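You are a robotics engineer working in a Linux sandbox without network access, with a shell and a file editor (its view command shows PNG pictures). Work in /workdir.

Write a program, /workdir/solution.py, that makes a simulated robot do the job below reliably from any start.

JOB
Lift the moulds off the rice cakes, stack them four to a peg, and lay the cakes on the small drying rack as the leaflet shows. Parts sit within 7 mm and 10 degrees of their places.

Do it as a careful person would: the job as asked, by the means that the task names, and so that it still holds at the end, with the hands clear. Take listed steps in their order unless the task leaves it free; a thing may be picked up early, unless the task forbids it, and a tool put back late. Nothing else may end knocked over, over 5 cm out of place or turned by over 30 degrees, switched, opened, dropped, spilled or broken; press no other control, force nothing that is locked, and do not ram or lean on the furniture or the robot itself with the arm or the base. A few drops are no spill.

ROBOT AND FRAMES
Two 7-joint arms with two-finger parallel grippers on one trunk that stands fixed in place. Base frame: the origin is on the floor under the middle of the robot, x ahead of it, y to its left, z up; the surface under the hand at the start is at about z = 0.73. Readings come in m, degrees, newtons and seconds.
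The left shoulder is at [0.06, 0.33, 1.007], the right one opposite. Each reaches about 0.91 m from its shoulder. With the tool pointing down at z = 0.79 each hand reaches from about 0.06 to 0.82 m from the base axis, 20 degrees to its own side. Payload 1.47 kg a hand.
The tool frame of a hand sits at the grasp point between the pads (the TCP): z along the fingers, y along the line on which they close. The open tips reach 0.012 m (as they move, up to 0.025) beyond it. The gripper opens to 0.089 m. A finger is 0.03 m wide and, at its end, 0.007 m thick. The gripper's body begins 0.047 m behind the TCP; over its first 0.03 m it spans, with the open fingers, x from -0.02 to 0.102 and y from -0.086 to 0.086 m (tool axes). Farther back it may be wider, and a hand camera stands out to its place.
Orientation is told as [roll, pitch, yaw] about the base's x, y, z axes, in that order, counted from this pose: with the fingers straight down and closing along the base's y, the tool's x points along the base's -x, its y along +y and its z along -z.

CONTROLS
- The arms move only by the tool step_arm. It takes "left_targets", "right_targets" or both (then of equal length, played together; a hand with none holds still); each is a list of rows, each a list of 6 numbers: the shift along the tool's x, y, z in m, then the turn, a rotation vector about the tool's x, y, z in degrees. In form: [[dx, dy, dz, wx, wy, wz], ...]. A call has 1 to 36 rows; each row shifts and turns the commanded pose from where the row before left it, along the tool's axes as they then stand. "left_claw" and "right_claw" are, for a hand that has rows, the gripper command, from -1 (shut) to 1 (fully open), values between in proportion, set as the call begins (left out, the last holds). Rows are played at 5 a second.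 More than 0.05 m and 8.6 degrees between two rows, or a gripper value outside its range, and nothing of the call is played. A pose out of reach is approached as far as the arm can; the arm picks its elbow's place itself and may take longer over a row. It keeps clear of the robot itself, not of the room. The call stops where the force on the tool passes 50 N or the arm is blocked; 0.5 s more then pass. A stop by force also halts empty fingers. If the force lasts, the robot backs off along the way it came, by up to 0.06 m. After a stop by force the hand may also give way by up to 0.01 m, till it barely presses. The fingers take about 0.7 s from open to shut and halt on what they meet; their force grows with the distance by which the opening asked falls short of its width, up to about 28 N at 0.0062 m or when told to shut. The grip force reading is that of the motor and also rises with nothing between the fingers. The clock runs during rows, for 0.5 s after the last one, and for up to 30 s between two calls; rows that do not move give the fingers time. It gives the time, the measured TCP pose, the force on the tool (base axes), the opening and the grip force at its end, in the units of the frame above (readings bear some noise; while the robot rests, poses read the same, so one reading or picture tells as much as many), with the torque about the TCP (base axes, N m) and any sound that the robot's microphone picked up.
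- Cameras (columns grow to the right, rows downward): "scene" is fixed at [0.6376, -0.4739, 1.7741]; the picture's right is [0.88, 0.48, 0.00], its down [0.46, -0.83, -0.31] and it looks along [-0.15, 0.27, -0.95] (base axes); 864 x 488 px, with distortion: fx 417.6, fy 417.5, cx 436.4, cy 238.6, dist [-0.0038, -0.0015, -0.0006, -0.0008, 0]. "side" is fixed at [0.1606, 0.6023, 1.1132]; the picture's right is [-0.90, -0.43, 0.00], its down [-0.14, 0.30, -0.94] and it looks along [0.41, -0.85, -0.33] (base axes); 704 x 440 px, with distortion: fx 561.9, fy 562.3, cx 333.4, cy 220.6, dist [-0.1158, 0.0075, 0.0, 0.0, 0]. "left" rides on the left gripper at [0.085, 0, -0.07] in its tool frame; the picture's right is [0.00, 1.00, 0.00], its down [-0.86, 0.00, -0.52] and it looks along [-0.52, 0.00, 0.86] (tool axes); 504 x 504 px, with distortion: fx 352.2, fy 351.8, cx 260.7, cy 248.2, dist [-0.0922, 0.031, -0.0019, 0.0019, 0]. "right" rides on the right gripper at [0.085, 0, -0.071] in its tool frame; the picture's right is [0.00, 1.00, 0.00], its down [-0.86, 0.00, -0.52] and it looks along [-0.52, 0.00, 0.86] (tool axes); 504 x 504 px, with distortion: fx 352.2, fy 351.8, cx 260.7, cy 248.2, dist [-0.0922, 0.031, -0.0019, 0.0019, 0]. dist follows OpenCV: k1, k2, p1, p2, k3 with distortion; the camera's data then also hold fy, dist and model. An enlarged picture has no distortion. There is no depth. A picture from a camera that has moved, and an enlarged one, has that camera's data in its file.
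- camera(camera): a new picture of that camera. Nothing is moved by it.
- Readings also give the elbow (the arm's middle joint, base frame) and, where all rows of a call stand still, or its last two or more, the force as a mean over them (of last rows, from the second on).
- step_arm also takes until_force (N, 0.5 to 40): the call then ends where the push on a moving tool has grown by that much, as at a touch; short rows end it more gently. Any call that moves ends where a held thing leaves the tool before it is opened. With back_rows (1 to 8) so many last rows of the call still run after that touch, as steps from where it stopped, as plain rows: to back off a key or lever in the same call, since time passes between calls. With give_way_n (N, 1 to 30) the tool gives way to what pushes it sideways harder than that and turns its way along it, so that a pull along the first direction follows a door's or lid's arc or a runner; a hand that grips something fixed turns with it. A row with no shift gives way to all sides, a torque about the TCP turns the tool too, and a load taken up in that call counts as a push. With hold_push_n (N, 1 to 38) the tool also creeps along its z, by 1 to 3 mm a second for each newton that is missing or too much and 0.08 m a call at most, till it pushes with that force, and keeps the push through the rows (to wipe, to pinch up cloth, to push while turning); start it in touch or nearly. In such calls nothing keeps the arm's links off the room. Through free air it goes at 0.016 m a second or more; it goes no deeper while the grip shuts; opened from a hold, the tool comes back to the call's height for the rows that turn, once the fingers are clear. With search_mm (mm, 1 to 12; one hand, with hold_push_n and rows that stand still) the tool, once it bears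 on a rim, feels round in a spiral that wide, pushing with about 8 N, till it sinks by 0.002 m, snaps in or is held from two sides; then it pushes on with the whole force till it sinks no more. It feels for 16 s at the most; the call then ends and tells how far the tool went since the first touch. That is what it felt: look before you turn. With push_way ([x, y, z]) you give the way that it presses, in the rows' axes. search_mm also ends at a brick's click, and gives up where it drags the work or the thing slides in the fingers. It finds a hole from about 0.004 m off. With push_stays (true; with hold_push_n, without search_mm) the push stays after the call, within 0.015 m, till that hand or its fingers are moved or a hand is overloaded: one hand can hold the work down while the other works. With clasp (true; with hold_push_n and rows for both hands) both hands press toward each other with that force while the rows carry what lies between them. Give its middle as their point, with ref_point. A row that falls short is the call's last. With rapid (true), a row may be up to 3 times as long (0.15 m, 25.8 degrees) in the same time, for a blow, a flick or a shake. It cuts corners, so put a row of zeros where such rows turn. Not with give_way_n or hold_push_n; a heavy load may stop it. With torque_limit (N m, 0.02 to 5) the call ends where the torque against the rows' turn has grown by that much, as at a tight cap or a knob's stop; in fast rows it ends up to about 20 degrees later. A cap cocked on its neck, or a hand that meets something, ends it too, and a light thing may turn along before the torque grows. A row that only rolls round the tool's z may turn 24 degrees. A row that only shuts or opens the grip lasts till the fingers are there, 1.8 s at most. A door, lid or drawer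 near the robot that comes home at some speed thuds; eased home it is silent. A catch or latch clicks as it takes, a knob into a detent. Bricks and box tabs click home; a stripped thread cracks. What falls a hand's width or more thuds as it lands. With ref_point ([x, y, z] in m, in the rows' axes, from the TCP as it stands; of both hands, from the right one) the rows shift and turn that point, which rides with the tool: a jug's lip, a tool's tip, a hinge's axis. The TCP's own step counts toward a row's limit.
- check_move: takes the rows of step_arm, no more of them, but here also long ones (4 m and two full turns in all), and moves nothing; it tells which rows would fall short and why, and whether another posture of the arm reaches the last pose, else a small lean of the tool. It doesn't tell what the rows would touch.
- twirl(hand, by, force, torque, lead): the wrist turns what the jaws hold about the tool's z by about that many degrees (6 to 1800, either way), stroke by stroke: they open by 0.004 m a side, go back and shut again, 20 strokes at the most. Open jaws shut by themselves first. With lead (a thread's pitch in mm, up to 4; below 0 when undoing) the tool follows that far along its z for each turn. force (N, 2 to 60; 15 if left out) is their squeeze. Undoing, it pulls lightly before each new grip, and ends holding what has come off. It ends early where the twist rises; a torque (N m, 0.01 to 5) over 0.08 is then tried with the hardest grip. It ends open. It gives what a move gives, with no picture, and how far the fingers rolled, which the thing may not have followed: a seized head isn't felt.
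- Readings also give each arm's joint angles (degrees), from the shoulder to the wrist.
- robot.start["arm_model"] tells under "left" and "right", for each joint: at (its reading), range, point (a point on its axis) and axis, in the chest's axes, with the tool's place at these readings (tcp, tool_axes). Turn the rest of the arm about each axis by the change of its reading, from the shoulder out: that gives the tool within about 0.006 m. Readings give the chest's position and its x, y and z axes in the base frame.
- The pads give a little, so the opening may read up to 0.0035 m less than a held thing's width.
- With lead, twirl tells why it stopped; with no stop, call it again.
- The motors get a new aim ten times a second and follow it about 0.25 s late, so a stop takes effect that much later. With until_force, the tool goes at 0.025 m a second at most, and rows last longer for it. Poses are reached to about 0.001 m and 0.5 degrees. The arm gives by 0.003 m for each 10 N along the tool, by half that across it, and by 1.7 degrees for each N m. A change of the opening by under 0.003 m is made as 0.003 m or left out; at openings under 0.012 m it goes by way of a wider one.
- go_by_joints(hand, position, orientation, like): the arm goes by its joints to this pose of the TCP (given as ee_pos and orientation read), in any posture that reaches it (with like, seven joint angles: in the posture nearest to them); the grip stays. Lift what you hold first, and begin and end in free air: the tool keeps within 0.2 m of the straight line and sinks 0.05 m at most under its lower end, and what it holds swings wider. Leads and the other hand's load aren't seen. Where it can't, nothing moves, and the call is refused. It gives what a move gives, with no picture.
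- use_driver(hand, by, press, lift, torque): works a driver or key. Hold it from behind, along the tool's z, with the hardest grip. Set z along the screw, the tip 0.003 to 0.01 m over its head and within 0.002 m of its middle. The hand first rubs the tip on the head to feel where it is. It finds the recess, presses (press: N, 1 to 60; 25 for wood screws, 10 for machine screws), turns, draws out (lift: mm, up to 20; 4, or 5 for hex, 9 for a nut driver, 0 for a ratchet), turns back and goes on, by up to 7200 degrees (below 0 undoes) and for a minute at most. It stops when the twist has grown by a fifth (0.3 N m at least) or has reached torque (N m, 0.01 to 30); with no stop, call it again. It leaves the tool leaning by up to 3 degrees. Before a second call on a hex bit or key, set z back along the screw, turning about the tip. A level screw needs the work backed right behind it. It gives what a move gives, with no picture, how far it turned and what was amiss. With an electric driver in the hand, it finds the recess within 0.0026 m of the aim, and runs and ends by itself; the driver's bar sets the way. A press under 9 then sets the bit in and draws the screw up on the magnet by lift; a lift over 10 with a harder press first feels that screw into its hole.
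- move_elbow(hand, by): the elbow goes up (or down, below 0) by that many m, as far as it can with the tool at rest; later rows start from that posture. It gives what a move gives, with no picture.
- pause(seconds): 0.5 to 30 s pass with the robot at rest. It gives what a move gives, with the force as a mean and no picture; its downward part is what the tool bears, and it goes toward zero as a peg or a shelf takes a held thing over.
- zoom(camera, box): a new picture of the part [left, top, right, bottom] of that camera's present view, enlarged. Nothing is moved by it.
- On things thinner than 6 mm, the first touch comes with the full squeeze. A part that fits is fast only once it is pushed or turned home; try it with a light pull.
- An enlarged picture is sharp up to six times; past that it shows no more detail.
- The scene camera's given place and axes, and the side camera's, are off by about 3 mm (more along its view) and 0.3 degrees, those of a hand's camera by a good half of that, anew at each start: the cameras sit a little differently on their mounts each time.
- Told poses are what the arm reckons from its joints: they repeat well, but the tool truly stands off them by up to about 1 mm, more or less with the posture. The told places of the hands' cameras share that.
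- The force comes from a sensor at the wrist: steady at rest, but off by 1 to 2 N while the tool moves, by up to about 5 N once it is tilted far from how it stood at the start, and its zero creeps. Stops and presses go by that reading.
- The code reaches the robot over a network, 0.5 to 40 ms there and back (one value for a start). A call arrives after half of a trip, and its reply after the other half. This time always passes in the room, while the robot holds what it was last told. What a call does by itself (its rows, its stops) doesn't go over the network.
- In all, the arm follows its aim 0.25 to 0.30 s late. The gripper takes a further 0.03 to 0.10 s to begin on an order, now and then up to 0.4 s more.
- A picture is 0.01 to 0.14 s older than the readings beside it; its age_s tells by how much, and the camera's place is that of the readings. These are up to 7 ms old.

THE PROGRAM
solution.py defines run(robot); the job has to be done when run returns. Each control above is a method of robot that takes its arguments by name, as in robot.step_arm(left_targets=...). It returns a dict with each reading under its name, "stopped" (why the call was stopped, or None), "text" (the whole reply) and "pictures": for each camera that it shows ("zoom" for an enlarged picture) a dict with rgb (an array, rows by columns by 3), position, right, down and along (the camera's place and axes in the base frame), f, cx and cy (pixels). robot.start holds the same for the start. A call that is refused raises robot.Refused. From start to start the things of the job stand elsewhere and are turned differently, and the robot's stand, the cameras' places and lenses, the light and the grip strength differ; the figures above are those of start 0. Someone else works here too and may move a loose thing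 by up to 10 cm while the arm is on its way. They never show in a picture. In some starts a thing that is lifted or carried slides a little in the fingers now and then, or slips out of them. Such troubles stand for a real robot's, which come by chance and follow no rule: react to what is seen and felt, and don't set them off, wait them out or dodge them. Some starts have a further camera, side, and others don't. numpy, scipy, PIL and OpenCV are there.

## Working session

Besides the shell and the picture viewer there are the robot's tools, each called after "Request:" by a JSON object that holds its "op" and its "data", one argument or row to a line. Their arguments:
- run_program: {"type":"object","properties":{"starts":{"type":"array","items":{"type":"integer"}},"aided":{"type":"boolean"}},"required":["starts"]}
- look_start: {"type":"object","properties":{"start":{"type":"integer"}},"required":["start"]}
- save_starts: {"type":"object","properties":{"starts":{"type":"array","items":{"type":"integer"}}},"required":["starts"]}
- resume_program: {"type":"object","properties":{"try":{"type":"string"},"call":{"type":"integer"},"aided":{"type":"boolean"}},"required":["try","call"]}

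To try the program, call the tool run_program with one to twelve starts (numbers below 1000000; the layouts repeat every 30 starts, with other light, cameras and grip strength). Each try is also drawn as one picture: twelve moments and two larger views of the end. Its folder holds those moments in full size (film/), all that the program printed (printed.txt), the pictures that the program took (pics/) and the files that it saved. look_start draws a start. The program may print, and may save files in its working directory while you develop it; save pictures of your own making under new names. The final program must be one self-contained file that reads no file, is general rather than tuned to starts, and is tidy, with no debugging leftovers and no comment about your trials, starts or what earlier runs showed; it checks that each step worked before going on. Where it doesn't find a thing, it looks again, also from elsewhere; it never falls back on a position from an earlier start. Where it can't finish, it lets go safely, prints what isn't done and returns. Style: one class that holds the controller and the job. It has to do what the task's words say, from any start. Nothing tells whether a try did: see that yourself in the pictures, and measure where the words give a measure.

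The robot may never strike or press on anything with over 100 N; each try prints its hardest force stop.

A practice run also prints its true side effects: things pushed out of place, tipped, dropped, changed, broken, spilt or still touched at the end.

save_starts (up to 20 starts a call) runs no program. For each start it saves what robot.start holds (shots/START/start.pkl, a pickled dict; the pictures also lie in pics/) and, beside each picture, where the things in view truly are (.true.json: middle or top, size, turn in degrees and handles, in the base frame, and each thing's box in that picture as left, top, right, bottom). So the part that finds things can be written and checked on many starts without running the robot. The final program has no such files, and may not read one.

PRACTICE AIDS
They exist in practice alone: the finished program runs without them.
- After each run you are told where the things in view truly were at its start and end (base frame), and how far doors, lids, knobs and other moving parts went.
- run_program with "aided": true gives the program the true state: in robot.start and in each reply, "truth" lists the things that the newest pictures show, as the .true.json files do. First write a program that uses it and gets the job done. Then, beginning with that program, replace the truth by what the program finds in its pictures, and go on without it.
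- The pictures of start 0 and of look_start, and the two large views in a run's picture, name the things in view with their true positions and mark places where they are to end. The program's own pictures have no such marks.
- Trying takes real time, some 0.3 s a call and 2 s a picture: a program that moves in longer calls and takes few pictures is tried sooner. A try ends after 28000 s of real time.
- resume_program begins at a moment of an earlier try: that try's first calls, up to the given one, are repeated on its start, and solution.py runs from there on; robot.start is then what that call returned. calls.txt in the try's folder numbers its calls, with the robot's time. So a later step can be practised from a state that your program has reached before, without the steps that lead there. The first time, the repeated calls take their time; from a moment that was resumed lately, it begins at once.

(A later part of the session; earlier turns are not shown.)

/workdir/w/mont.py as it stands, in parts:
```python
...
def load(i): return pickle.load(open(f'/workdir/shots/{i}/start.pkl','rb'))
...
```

Request:
{"op": "run_program", "data": {
  "starts": [0],
  "aided": true
}}

```text
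start 0: the program ran to its end; ended at 6 s after 27 calls; force stops 0; side effects: none; picture: runs/004_start0/film.png
truly, at the start (base frame, m): small drying rack middle [0.646, -0.18, 0.776], turned 90.0 degrees; white rice cake middle [0.477, 0.159, 0.742], turned -92.0 degrees; pink rice cake middle [0.474, 0.073, 0.742], turned -25.0 degrees; black rice cake middle [0.563, 0.156, 0.742], turned 42.0 degrees; deep ring mould middle [0.563, 0.156, 0.74], turned -92.0 degrees; white rice cake middle [0.56, 0.07, 0.742], turned 109.0 degrees; deep ring mould middle [0.56, 0.07, 0.74], turned -92.0 degrees; pink rice cake middle [0.649, 0.152, 0.742], turned 176.0 degrees; deep ring mould middle [0.649, 0.152, 0.74], turned -92.0 degrees; black rice cake middle [0.646, 0.067, 0.742], turned -117.0 degrees; deep ring mould middle [0.646, 0.067, 0.74], turned -92.0 degrees; pink rice cake middle [0.533, -0.43, 0.742], turned -55.0 degrees; white rice cake middle [0.522, -0.515, 0.742], turned 12.0 degrees; white rice cake middle [0.618, -0.441, 0.742], turned 79.0 degrees; deep ring mould middle [0.618, -0.441, 0.74], turned -97.0 degrees; black rice cake middle [0.608, -0.526, 0.742], turned 146.0 degrees
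truly, at the end (base frame, m): small drying rack middle [0.646, -0.18, 0.776], turned 90.0 degrees; white rice cake middle [0.477, 0.159, 0.742], turned -92.0 degrees; pink rice cake middle [0.474, 0.073, 0.742], turned -25.0 degrees; black rice cake middle [0.563, 0.156, 0.742], turned 42.0 degrees; deep ring mould middle [0.563, 0.156, 0.74], turned -92.0 degrees; white rice cake middle [0.56, 0.07, 0.742], turned 109.0 degrees; deep ring mould middle [0.56, 0.07, 0.74], turned -92.0 degrees; pink rice cake middle [0.649, 0.152, 0.742], turned 176.0 degrees; deep ring mould middle [0.649, 0.152, 0.74], turned -92.0 degrees; black rice cake middle [0.646, 0.067, 0.742], turned -117.0 degrees; deep ring mould middle [0.646, 0.067, 0.74], turned -92.0 degrees; pink rice cake middle [0.533, -0.43, 0.742], turned -55.0 degrees; white rice cake middle [0.522, -0.515, 0.742], turned 12.0 degrees; white rice cake middle [0.618, -0.441, 0.742], turned 79.0 degrees; deep ring mould middle [0.618, -0.441, 0.74], turned -97.0 degrees; black rice cake middle [0.608, -0.526, 0.742], turned 146.0 degrees
clock: 3.4
left_ee_pos: [0.4599, 0.0465, 1.0095]
left_orientation: [0.1, 0.0, -0.1]
left_wrist_force: [0.0, 0.3, 0.1]
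left_torque: [-0.04, -0.02, 0.0]
left_grip_width: 0.0888
left_grasp_force: 0.1
left_joint angles: [29.1, 2.7, 6.4, 106.8, -0.4, 70.6, -144.5]
left_elbow: [0.1151, 0.293, 1.297]
right_ee_pos: [0.7203, -0.2106, 1.0799]
right_orientation: [-0.2, -23.8, 0.0]
right_wrist_force: [0.1, -0.1, 0.4]
right_torque: [0.02, 0.02, 0.02]
right_grip_width: 0.0888
right_grasp_force: 0.1
right_joint angles: [-122.2, -37.2, 111.3, 78.1, 37.7, 63.5, 171.2]
right_elbow: [0.204, -0.1929, 1.2291]
right joints allow a turn about the tool's z of: [10.0, -360.0]
chest position: [-0.0001, -0.0, 1.0068]
chest axes: [[1.0, 0.0, 0.0], [0.0, 1.0, 0.0], [0.0, 0.0, 1.0]] [] 3.0135791301727295
taken
```

```bash
cd /workdir; cat > w/stitch.py <<'E'
import pickle,numpy as np,cv2,glob
d='runs/004_start0/'
F=2000;W,H=3100,1900;cx,cy=1550,1150
out=np.zeros((H,W,3),np.uint8)
for f in sorted(glob.glob(d+'rz*.pkl')):
    p=pickle.load(open(f,'rb'))
    s=F/p['f']
    M=np.array([[s,0,cx-s*p['cx']],[0,s,cy-s*p['cy']]])
    w=cv2.warpAffine(p['rgb'],M,(W,H),flags=cv2.INTER_CUBIC); m=cv2.warpAffine(np.ones(p['rgb'].shape[:2],np.uint8)*255,M,(W,H))>250
    out[m]=w[m]
out=out[::-1,::-1]
cv2.imwrite('w/leaf.png',out[...,::-1])
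cv2.imwrite('w/leaf_s.png',cv2.resize(out,None,fx=.5,fy=.5,interpolation=cv2.INTER_AREA)[...,::-1])
E
python3 w/stitch.py
```

```text
(no output)
```

View /workdir/w/leaf_s.png

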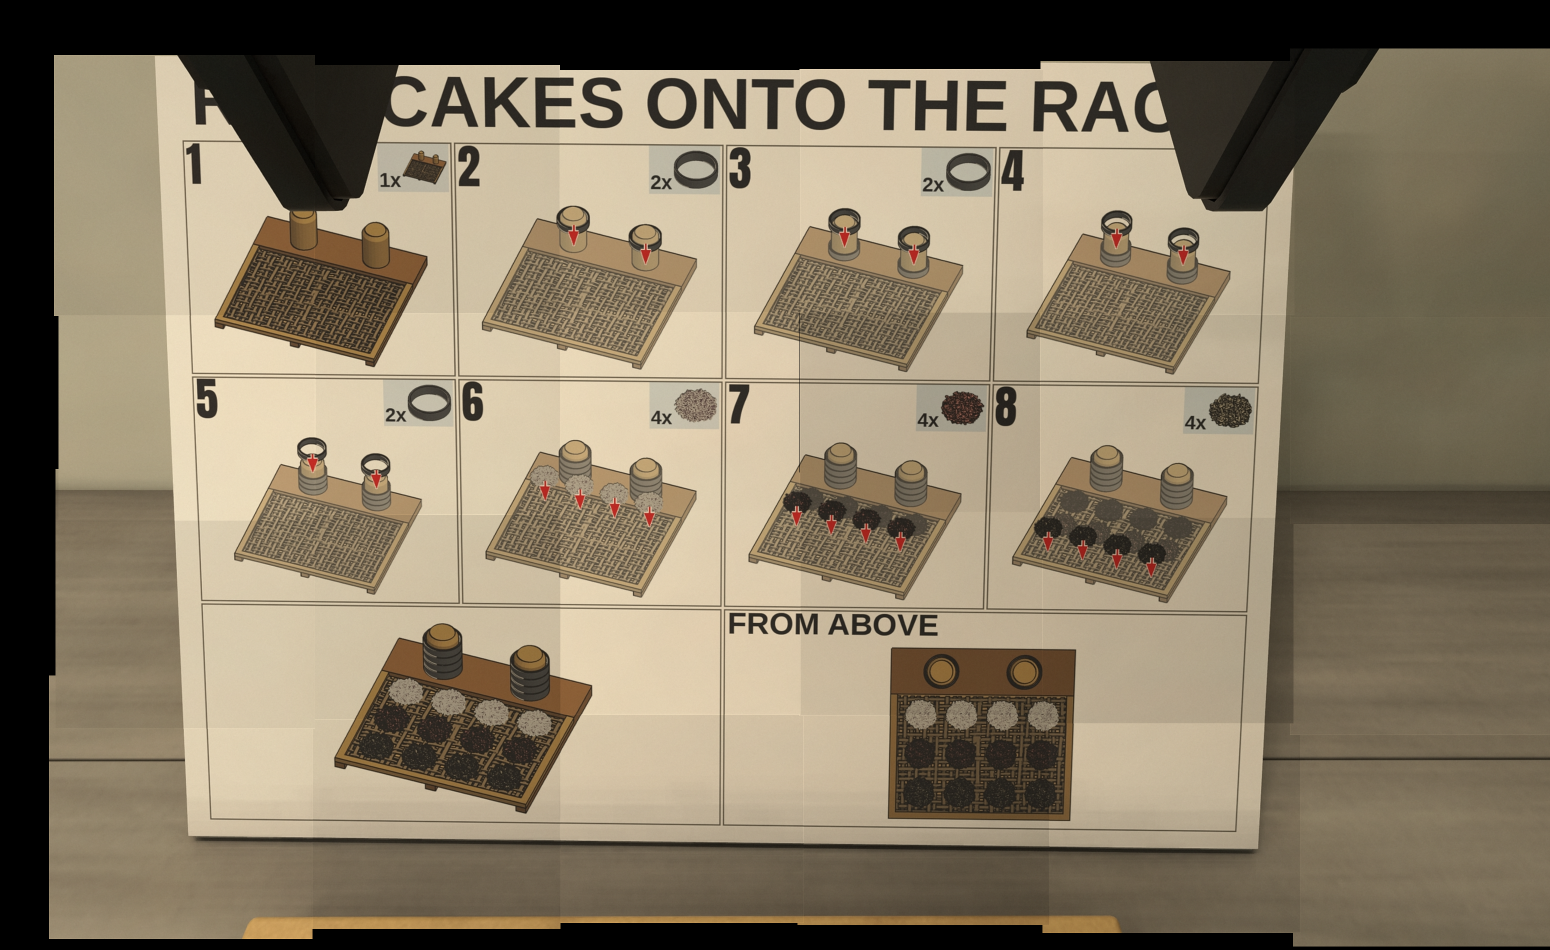

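```bash
cd /workdir; python3 -c "
import cv2,numpy as np
im=cv2.imread('w/leaf.png')
a=im[740:1240,900:2560]
b=im[1200:1700,620:2280]
o=np.vstack([a,b])
o=np.clip(255*(o/255.*np.array([1.45,1.2,1.1]))**0.75,0,255).astype(np.uint8)
cv2.imwrite('w/leaf_c.png',o)
"
```

```text
(no output)
```

View /workdir/w/leaf_c.png

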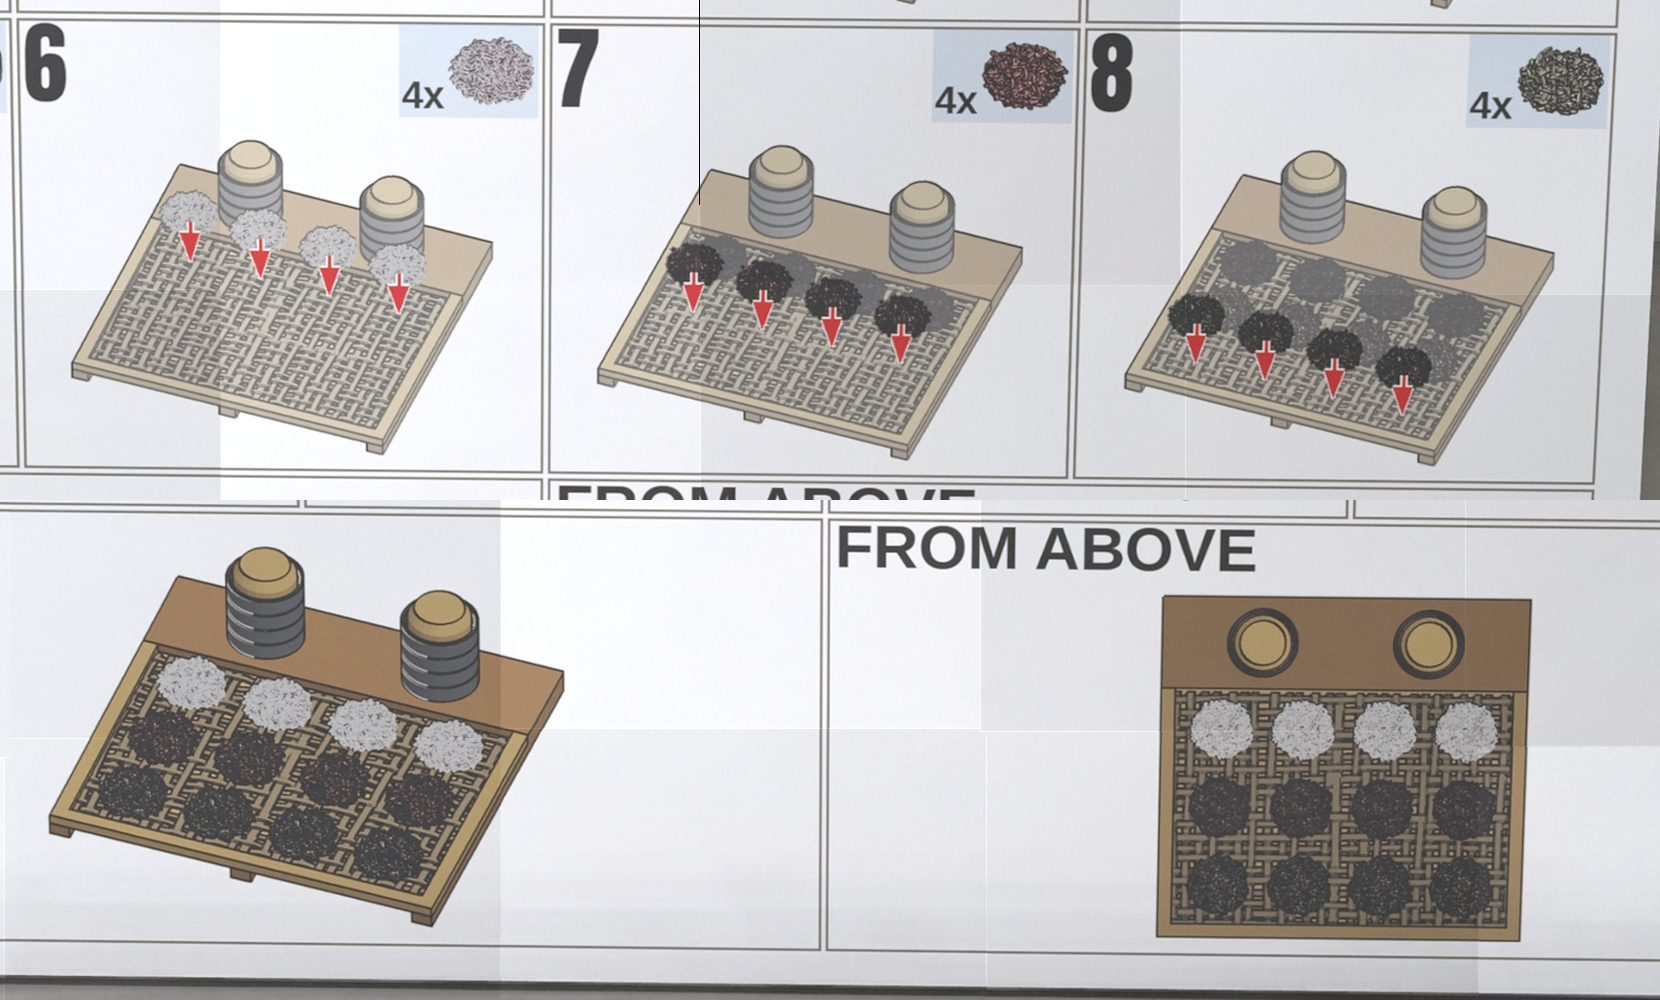

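Request:
{"op": "look_start", "data": {
  "start": 1
}}

```text
clock: 0.0
left_ee_pos: [0.4573, -0.0758, 1.0077]
left_orientation: [0.0, -0.1, 0.1]
left_wrist_force: [0.0, 0.0, 0.0]
left_torque: [0.0, 0.0, 0.0]
left_grip_width: 0.0888
left_grasp_force: 0.1
left_joint angles: [41.9, 18.1, 4.5, 87.1, -1.5, 74.8, -133.3]
left_elbow: [0.1621, 0.2329, 1.2688]
right_ee_pos: [0.3967, -0.5032, 1.0456]
right_orientation: [0.0, 0.1, 0.0]
right_wrist_force: [0.0, 0.0, 0.0]
right_torque: [0.0, 0.0, 0.0]
right_grip_width: 0.0888
right_grasp_force: 0.0
right_joint angles: [-69.3, -24.5, 34.6, 123.2, 13.9, 77.8, 139.9]
right_elbow: [0.059, -0.2418, 1.292]
chest position: [0.0, 0.0001, 1.0071]
chest axes: [[1.0, 0.0, 0.0], [0.0, 1.0, 0.0], [0.0, 0.0, 1.0]]
pictures: runs/005_start1/pics/000_scene.png, runs/005_start1/pics/000_right.png, runs/005_start1/pics/000_left.png, runs/005_start1/pics/000_side.png
```

View /workdir/runs/005_start1/pics/000_scene.png

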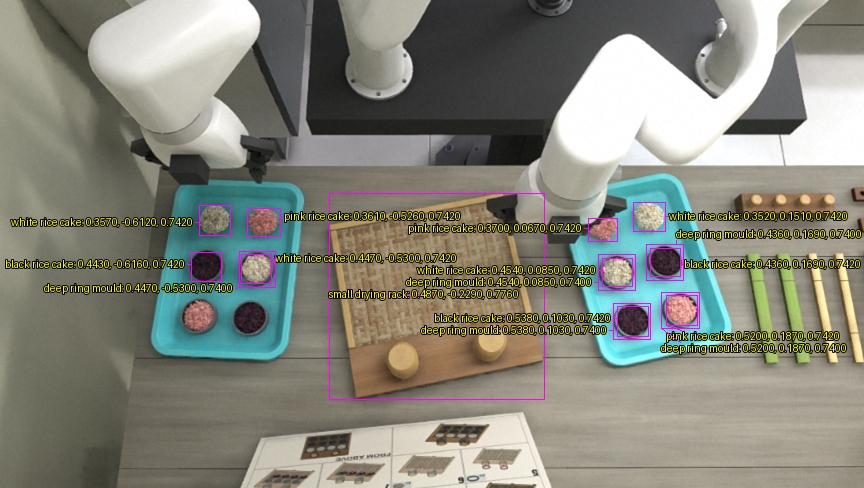

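```bash
cd /workdir; cat > w/leafgeo.py <<'E'
import pickle,numpy as np,cv2
# triangulate leaflet corners from two views
def ray(p,u,v):
    K=np.array([[p['f'],0,p['cx']],[0,p.get('fy',p['f']),p['cy']],[0,0,1]])
    x=cv2.undistortPoints(np.array([[[u,v]]],float),K,np.array(p.get('dist',np.zeros(5)),float))[0,0]
    d=p['right']*x[0]+p['down']*x[1]+p['along'];return p['position'],d/np.linalg.norm(d)
s=pickle.load(open('shots/0/start.pkl','rb'))['pictures']
def tri(*rs):
    A=sum(np.eye(3)-np.outer(d,d) for o,d in rs);b=sum((np.eye(3)-np.outer(d,d))@o for o,d in rs);return np.linalg.solve(A,b)
print(tri(ray(s['scene'],703,235),ray(s['side'],35,107)))
print(tri(ray(s['scene'],625,436),ray(s['side'],200,77)))
print(tri(ray(s['scene'],588,240),ray(s['side'],131,283)))
print(tri(ray(s['scene'],519,389),ray(s['side'],252,205)))
E
python3 w/leafgeo.py
```

```text
[0.97691632 0.01056056 0.99314187]
[ 0.96864806 -0.40790234  1.00343595]
[0.82183699 0.00899993 0.71707673]
[ 0.83604295 -0.40654271  0.72434152]
```

```bash
cd /workdir; cat > w/xlib.py <<'E'
import numpy as np, cv2, pickle, time
from scipy.spatial.transform import Rotation as Rot
R0=np.diag([-1.,1,-1])
def Rof(o): return Rot.from_euler('xyz',o,degrees=True).as_matrix()@R0
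class X:
    def __init__(s,robot):
        s.r=robot; s.cur=robot.start
    def save(s,n,p):
        cv2.imwrite(n+'.png',p['rgb'][...,::-1]); p=dict(p); p['cur']={k:v for k,v in s.cur.items() if k!='pictures'}; pickle.dump(p,open(n+'.pkl','wb'))
    def pic(s,c,n):
        r=s.r.camera(camera=c); p=r['pictures'][c]; p['truth']=r.get('truth'); s.save(n,p); return p
    def zoom(s,c,b,n):
        r=s.r.zoom(camera=c,box=[int(v) for v in b]); s.save(n,r['pictures']['zoom'])
    def show(s,h,tag=''):
        r=s.cur
        print(tag,r['clock'],r[h+'_ee_pos'],r[h+'_orientation'],'F',r[h+'_wrist_force'],'w',r[h+'_grip_width'],'g',r[h+'_grasp_force'],r[h+'_joint angles'],r['stopped'],[k for k in r if not k.startswith(('left_','right_','chest')) and k not in('stopped','text','clock','pictures','truth')])
    def go(s,h,p,o,step=0.04,hold=0,**kw):
        cur=s.cur; p=np.array(p,float)
        p0=np.array(cur[h+'_ee_pos']);Ra=Rof(cur[h+'_orientation']);Rb=Rof(o)
        rv=Rot.from_matrix(Ra.T@Rb).as_rotvec(degrees=True)
        n=int(max(np.linalg.norm(p-p0)/step,np.linalg.norm(rv)/8))+1
        rows=[];R=Ra
        for i in range(n):
            rows.append([float(v) for v in list(R.T@(p-p0)/n)+list(rv/n)]); R=R@Rot.from_rotvec(rv/n,degrees=True).as_matrix()
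        rows+=[[0.]*6]*hold
        t=time.time()
        s.cur=s.r.step_arm(**{h+'_targets':rows},**kw); s.show(h,'go %s %s %.1fs'%(np.round(p,4),o,time.time()-t)); return s.cur
    def grip(s,h,w,n=2):
        s.cur=s.r.step_arm(**{h+'_targets':[[0.]*6]*n,h+'_claw':float(np.clip(w/0.089*2-1,-1,1))}); s.show(h,'grip %.4f'%w); return s.cur
    def proj(s,p,P):
        d=np.array(P)-p['position']; return np.array([p['cx']+p['f']*(d@p['right'])/(d@p['along']),p['cy']+p['f']*(d@p['down'])/(d@p['along'])])
    def zoomat(s,c,p,P,size,n):
        u=s.proj(p,P); H,W=p['rgb'].shape[:2]; x=np.clip(u[0]-size/2,0,W-size); y=np.clip(u[1]-size/2,0,H-size); s.zoom(c,[x,y,x+size,y+size],n)
E
cat w/xlib.py > solution.py; cat >> solution.py <<'E'
def run(robot):
    x=X(robot); h='right'
    x.go(h,[0.76,-0.30,0.92],[0,-25,0],hold=3)
    p=x.pic(h,'l0'); x.zoomat(h,p,[0.852,-0.297,0.772],110,'l0z')
    x.go(h,[0.79,-0.25,0.98],[0,-25,0],hold=3)
    p=x.pic(h,'l1')
    x.zoomat(h,p,[0.912,-0.19,0.88],84,'l1z6');x.zoomat(h,p,[0.912,-0.29,0.88],84,'l1z7');x.zoomat(h,p,[0.912,-0.385,0.88],84,'l1z8')
    x.go(h,[0.62,-0.18,1.05],[0,0,0],hold=3); x.pic(h,'r0')
    x.go(h,[0.62,-0.18,1.05],[0,25,0],hold=3); x.pic(h,'r1')
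    x.go(h,[0.52,-0.18,0.92],[0,0,0],hold=3); x.pic(h,'r2')
    x.go(h,[0.50,-0.35,0.90],[0,-20,55],hold=3); p=x.pic(h,'r3'); x.zoomat(h,p,[0.535,-0.25,0.78],200,'r3z')
    x.go(h,[0.62,-0.49,0.95],[0,10,0],hold=3); p=x.pic(h,'t0')
    x.go(h,[0.60,-0.49,0.83],[0,0,0],hold=3); p=x.pic(h,'t1'); x.zoomat(h,p,[0.618,-0.441,0.745],140,'t1z');x.zoomat(h,p,[0.608,-0.526,0.745],140,'t1z2')
    p=x.pic('side','s0'); x.zoomat('side',p,[0.535,-0.11,0.78],100,'s0z'); x.zoomat('side',p,[0.56,0.11,0.74],150,'s0z2'); x.zoomat('side',p,[0.46,0.0465,1.06],200,'s0z3')
    x.go(h,[0.46,-0.22,1.0],[0,0,0],hold=3)
    x.go(h,[0.46,-0.20,1.05],[0,-59,90],hold=3); x.pic(h,'g0')
    x.go('left',[0.46,0.0465,1.01],[0,0,90],hold=3); x.pic(h,'g1')
    x.grip('left',0.056); x.pic(h,'g2')
    x.grip('left',0.066); x.pic(h,'g3')
    x.grip('left',0.0); x.pic(h,'g4')
E
```

```text
(no output)
```

Request:
{"op": "run_program", "data": {
  "starts": [0],
  "aided": true
}}

```text
start 0: the program ran to its end; ended at 34 s after 38 calls; force stops 0; side effects: none; picture: runs/006_start0/film.png
truly, at the start (base frame, m): small drying rack middle [0.646, -0.18, 0.776], turned 90.0 degrees; white rice cake middle [0.477, 0.159, 0.742], turned -92.0 degrees; pink rice cake middle [0.474, 0.073, 0.742], turned -25.0 degrees; black rice cake middle [0.563, 0.156, 0.742], turned 42.0 degrees; deep ring mould middle [0.563, 0.156, 0.74], turned -92.0 degrees; white rice cake middle [0.56, 0.07, 0.742], turned 109.0 degrees; deep ring mould middle [0.56, 0.07, 0.74], turned -92.0 degrees; pink rice cake middle [0.649, 0.152, 0.742], turned 176.0 degrees; deep ring mould middle [0.649, 0.152, 0.74], turned -92.0 degrees; black rice cake middle [0.646, 0.067, 0.742], turned -117.0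 degrees; deep ring mould middle [0.646, 0.067, 0.74], turned -92.0 degrees; pink rice cake middle [0.533, -0.43, 0.742], turned -55.0 degrees; white rice cake middle [0.522, -0.515, 0.742], turned 12.0 degrees; white rice cake middle [0.618, -0.441, 0.742], turned 79.0 degrees; deep ring mould middle [0.618, -0.441, 0.74], turned -97.0 degrees; black rice cake middle [0.608, -0.526, 0.742], turned 146.0 degrees
truly, at the end (base frame, m): small drying rack middle [0.646, -0.18, 0.776], turned 90.0 degrees; white rice cake middle [0.477, 0.159, 0.742], turned -92.0 degrees; pink rice cake middle [0.474, 0.073, 0.742], turned -25.0 degrees; black rice cake middle [0.563, 0.156, 0.742], turned 42.0 degrees; deep ring mould middle [0.563, 0.156, 0.74], turned -92.0 degrees; white rice cake middle [0.56, 0.07, 0.742], turned 109.0 degrees; deep ring mould middle [0.56, 0.07, 0.74], turned -92.0 degrees; pink rice cake middle [0.649, 0.152, 0.742], turned 176.0 degrees; deep ring mould middle [0.649, 0.152, 0.74], turned -92.0 degrees; black rice cake middle [0.646, 0.067, 0.742], turned -117.0 degrees; deep ring mould middle [0.646, 0.067, 0.74], turned -92.0 degrees; pink rice cake middle [0.533, -0.43, 0.742], turned -55.0 degrees; white rice cake middle [0.522, -0.515, 0.742], turned 12.0 degrees; white rice cake middle [0.618, -0.441, 0.742], turned 79.0 degrees; deep ring mould middle [0.618, -0.441, 0.74], turned -97.0 degrees; black rice cake middle [0.608, -0.526, 0.742], turned 146.0 degrees
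4.9, 91.3, 175.2] None ["right joints allow a turn about the tool's z of"]
go [ 0.62 -0.18  1.05] [0, 25, 0] 1.6s 9.0 [0.62, -0.1793, 1.0504] [0.0, 14.3, 0.1] F [0.1, 0.4, 0.4] w 0.0888 g 0.0 [35.7, 60.0, -87.7, 36.2, 68.2, 126.8, 175.2] None ['right hand out of reach, approached as far as the arm can', "right joints allow a turn about the tool's z of"]
go [ 0.52 -0.18  0.92] [0, 0, 0] 2.3s 11.3 [0.5196, -0.1801, 0.9197] [0.0, 0.1, -0.1] F [0.4, 0.0, 0.3] w 0.0888 g 0.0 [88.2, 73.7, -104.2, 112.4, 69.4, 96.4, 152.7] None ["right joints allow a turn about the tool's z of"]
go [ 0.5  -0.35  0.9 ] [0, -20, 55] 2.5s 14.1 [0.4998, -0.3494, 0.8999] [0.1, -20.1, 55.0] F [0.3, -0.3, 0.0] w 0.0888 g 0.1 [76.8, 57.4, -103.7, 132.4, 75.8, 85.3, 66.2] None ["right joints allow a turn about the tool's z of"]
go [ 0.62 -0.49  0.95] [0, 10, 0] 2.7s 16.9 [0.62, -0.4904, 0.9506] [0.1, 9.9, 0.1] F [0.2, 0.2, 0.0] w 0.0888 g 0.1 [27.7, 65.7, -89.7, 70.6, 59.7, 104.7, 134.1] None ["right joints allow a turn about the tool's z of"]
go [ 0.6  -0.49  0.83] [0, 0, 0] 1.6s 18.9 [0.5992, -0.4901, 0.8296] [-0.1, 0.1, -0.2] F [-0.1, -0.1, 0.3] w 0.0888 g 0.0 [41.6, 73.3, -86.8, 99.2, 73.8, 84.3, 123.9] None ["right joints allow a turn about the tool's z of"]
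go [ 0.46 -0.22  1.  ] [0, 0, 0] 3.2s 22.2 [0.4601, -0.2206, 0.9998] [-0.1, 0.1, -0.2] F [0.3, 0.0, 0.0] w 0.0888 g 0.1 [93.2, 71.6, -118.2, 117.8, 59.5, 104.4, 146.9] None ["right joints allow a turn about the tool's z of"]
go [ 0.46 -0.2   1.05] [0, -59, 90] 4.4s 26.2 [0.4598, -0.2, 1.0504] [-0.1, -59.0, 90.3] F [0.3, 0.0, -0.3] w 0.0888 g 0.1 [94.3, 26.0, -116.5, 126.3, 71.8, 105.1, 52.0] None ["right joints allow a turn about the tool's z of"]
go [0.46   0.0465 1.01  ] [0, 0, 90] 2.8s 29.8 [0.46, 0.0465, 1.0096] [0.1, -0.2, 89.9] F [0.1, 0.0, 0.0] w 0.0888 g 0.0 [29.9, 2.7, 5.6, 106.7, -0.4, 70.8, -54.5] None ["left joints allow a turn about the tool's z of"]
grip 0.0560 31.2 [0.4599, 0.0465, 1.0096] [0.1, -0.2, 89.8] F [0.1, 0.0, -0.1] w 0.056 g 0.1 [29.9, 2.7, 5.6, 106.7, -0.4, 70.8, -54.5] None ["left joints allow a turn about the tool's z of"]
grip 0.0660 32.4 [0.4599, 0.0465, 1.0096] [0.1, -0.2, 89.8] F [0.1, -0.1, -0.1] w 0.0659 g 0.1 [29.9, 2.7, 5.6, 106.7, -0.4, 70.8, -54.5] None ["left joints allow a turn about the tool's z of"]
grip 0.0000 34.0 [0.4599, 0.0465, 1.0096] [0.1, -0.2, 89.8] F [0.1, -0.1, 0.0] w 0.0 g 21.8 [29.9, 2.7, 5.6, 106.7, -0.4, 70.8, -54.5] None ["left joints allow a turn about the tool's z of"]
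```

```bash
cd /workdir; cat > w/mm.py <<'E'
import sys,cv2,numpy as np
# usage: mm.py out cols scale files...
out,cols,sc=sys.argv[1],int(sys.argv[2]),float(sys.argv[3])
ims=[]
for f in sys.argv[4:]:
    m=cv2.imread(f); m=cv2.resize(m,None,fx=sc,fy=sc,interpolation=cv2.INTER_AREA if sc<1 else cv2.INTER_CUBIC); cv2.putText(m,f.split('/')[-1][:-4],(4,14),0,.5,(0,255,255),1); ims.append(m)
H=max(m.shape[0] for m in ims);W=max(m.shape[1] for m in ims)
o=np.zeros((H*((len(ims)+cols-1)//cols),W*cols,3),np.uint8)
for k,m in enumerate(ims): o[k//cols*H:k//cols*H+m.shape[0],k%cols*W:k%cols*W+m.shape[1]]=m
cv2.imwrite(out,o)
E
d=runs/006_start0; head -3 $d/printed.txt; python3 w/mm.py w/a.png 3 1 $d/{l0,l0z,l1,l1z6,l1z7,l1z8}.png;  python3 w/mm.py w/b.png 3 1 $d/{r0,r2,r3,r3z,t0,t1,t1z,t1z2,g0}.png; python3 w/mm.py w/c.png 3 1 $d/{g1,g2,g4,s0z,s0z2,s0z3}.png
```

```text
go [ 0.76 -0.3   0.92] [0, -25, 0] 3.4s 3.5 [0.7597, -0.3, 0.9196] [0.1, -25.1, 0.0] F [0.1, 0.0, 0.4] w 0.0888 g 0.0 [15.9, 32.2, -16.0, 91.3, 12.5, 32.9, 175.1] None ["right joints allow a turn about the tool's z of"]
go [ 0.79 -0.25  0.98] [0, -25, 0] 1.6s 5.3 [0.7905, -0.2499, 0.9801] [0.0, -25.0, 0.0] F [0.1, -0.3, 0.1] w 0.0888 g 0.1 [28.7, 39.8, -32.3, 73.2, 23.1, 47.9, 175.1] None ["right joints allow a turn about the tool's z of"]
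go [ 0.62 -0.18  1.05] [0, 0, 0] 2.1s 7.6 [0.6205, -0.1795, 1.0508] [-0.2, 0.1, 0.0] F [0.1, -0.1, 0.2] w 0.0888 g 0.1 [59.3, 37.8, -69.7, 73.5, 34.9, 91.3, 175.2] None ["right joints allow a turn about the tool's z of"]
```

View /workdir/w/a.png

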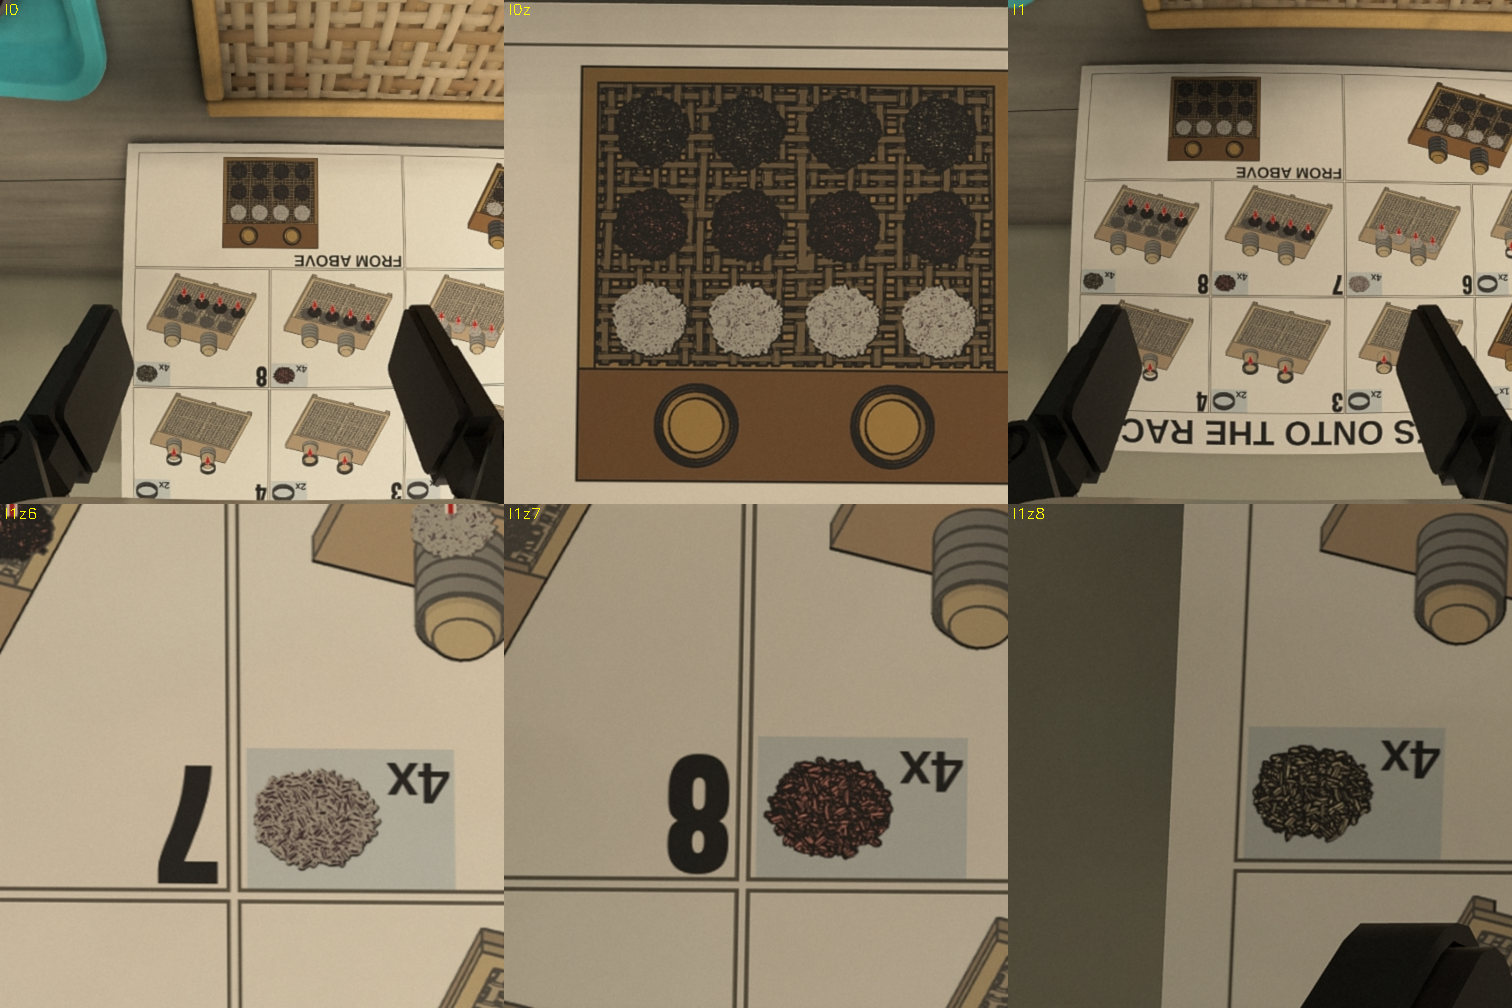

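View /workdir/w/b.png

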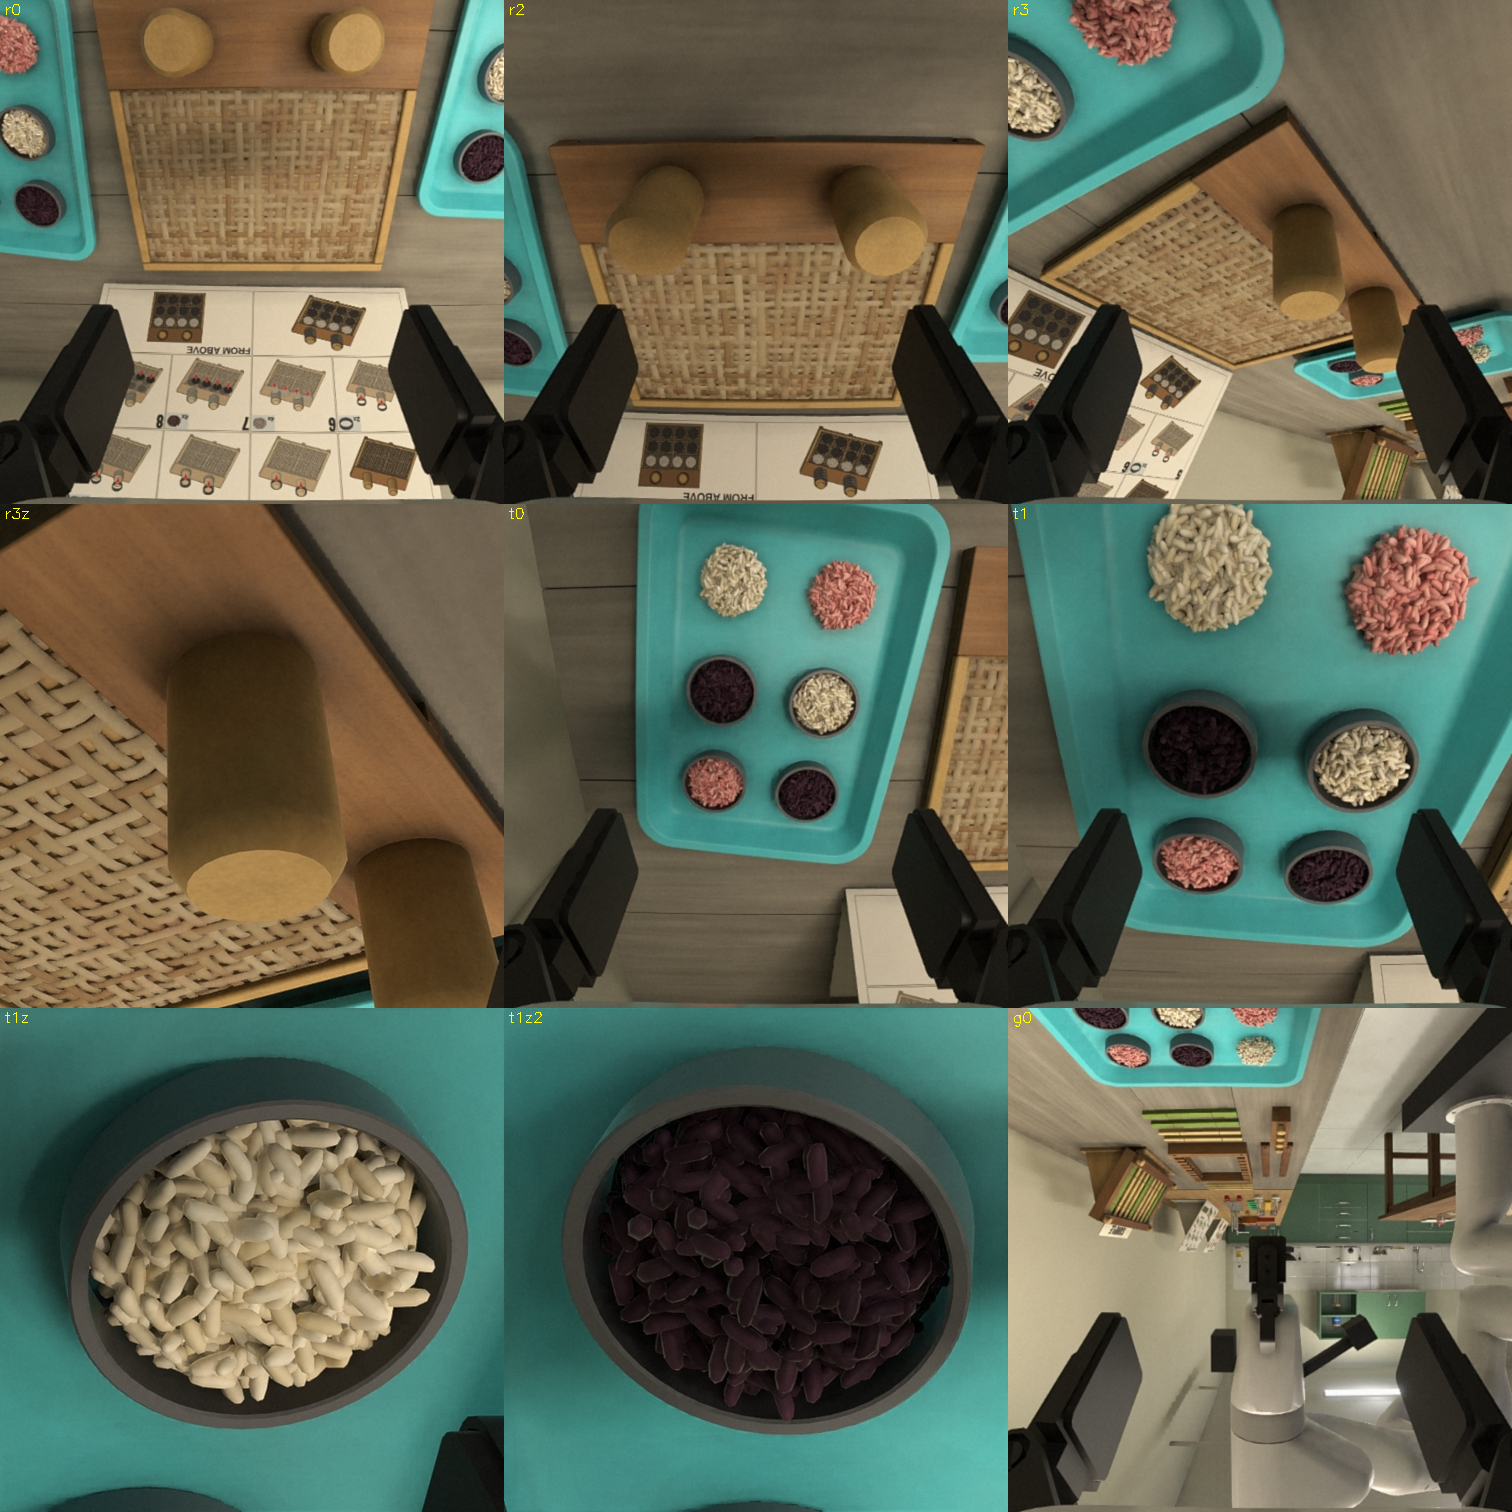

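View /workdir/w/c.png

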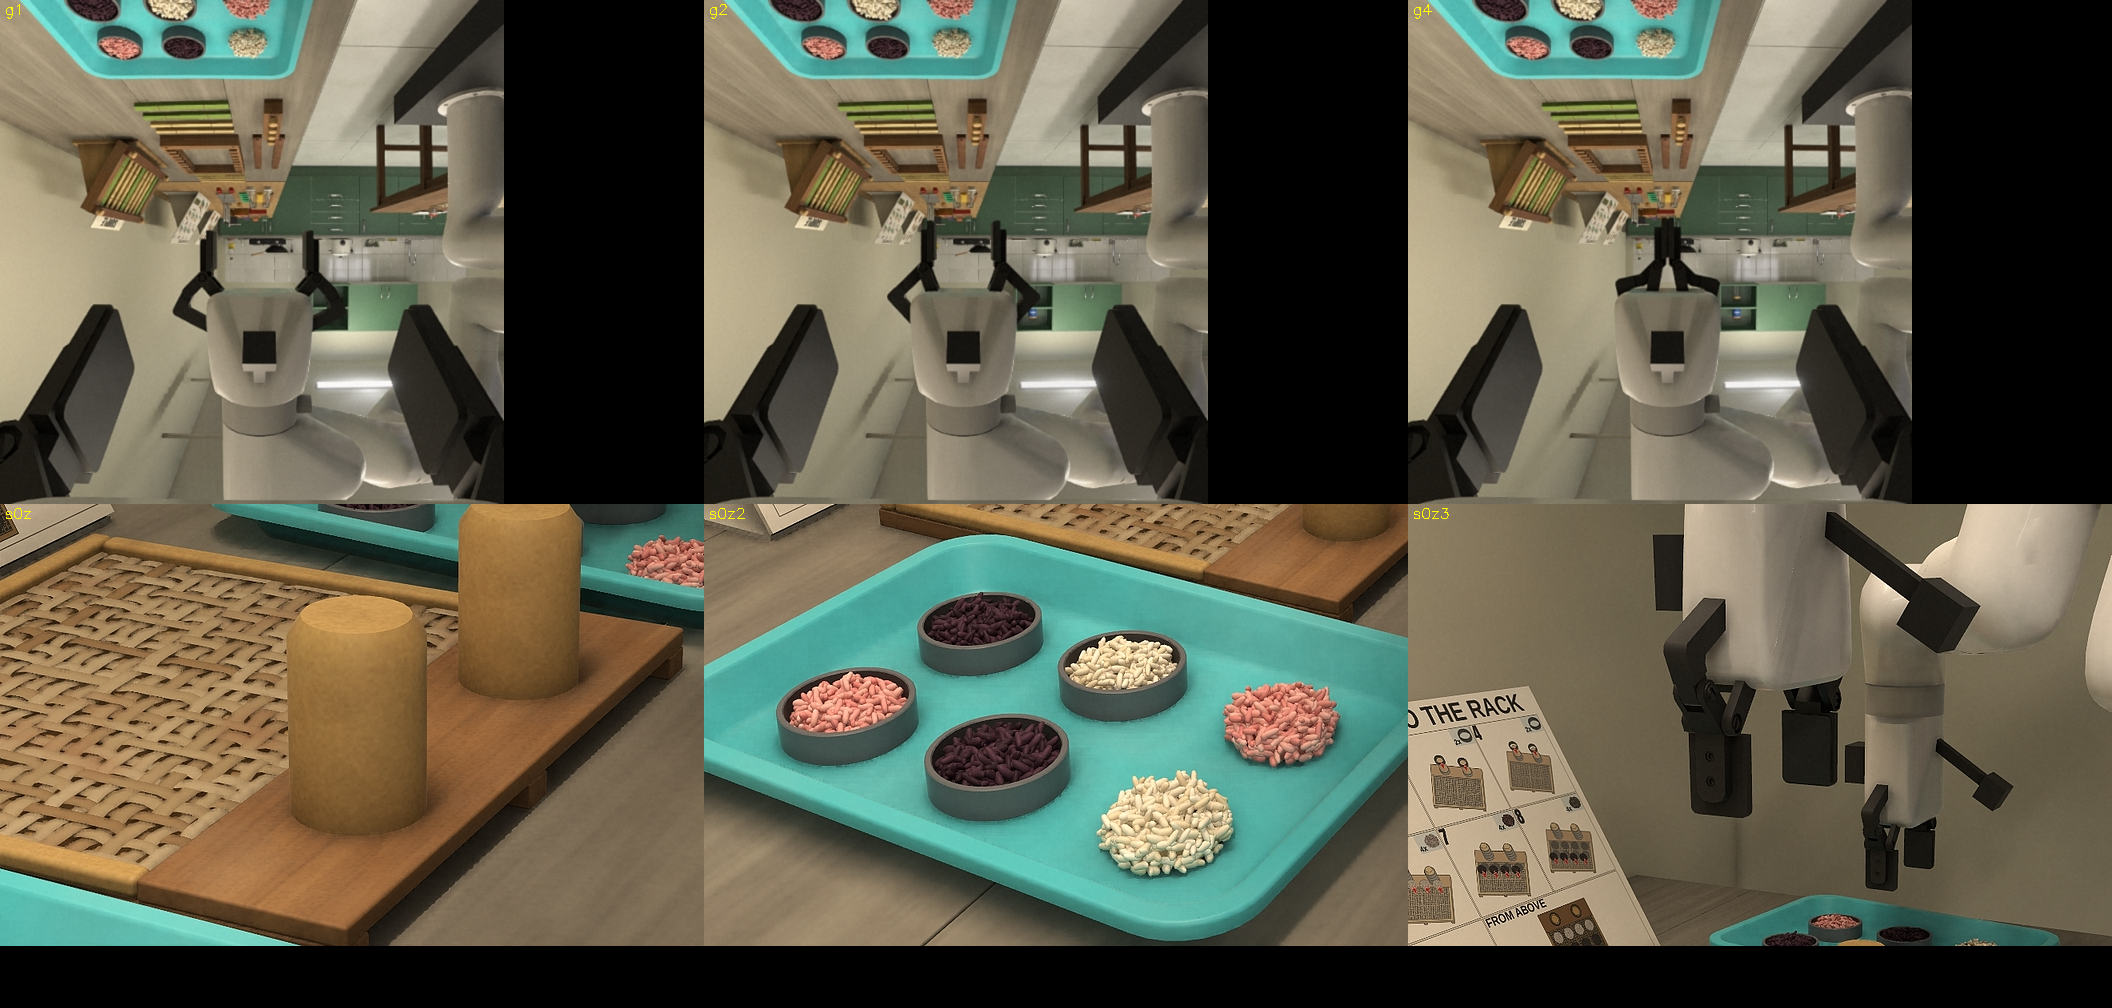

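```bash
cd /workdir; python3 - <<'E'
import cv2,numpy as np
d='runs/006_start0/'
o=[]
for n,(x,y) in (('l1z6',(315,315)),('l1z7',(325,305)),('l1z8',(305,290))):
    im=cv2.imread(d+n+'.png').astype(float)
    wb=im[60:160,260:300].reshape(-1,3).mean(0)
    c=np.clip(im[y-70:y+70,x-75:x+75]/wb*235,0,255)
    px=c[40:100,45:105].reshape(-1,3); L=px.sum(1); idx=np.argsort(L)
    print(n,'darkest RGB',px[idx[:150]].mean(0)[::-1].round(),'lightest RGB',px[idx[-150:]].mean(0)[::-1].round())
    o.append(cv2.resize(c.astype(np.uint8),None,fx=4,fy=4,interpolation=cv2.INTER_CUBIC))
cv2.imwrite('w/a.png',np.hstack(o))
E
```

```text
l1z6 darkest RGB [83. 69. 68.] lightest RGB [177. 173. 174.]
l1z7 darkest RGB [49. 39. 36.] lightest RGB [164. 124. 127.]
l1z8 darkest RGB [39. 35. 28.] lightest RGB [160. 157. 150.]
```

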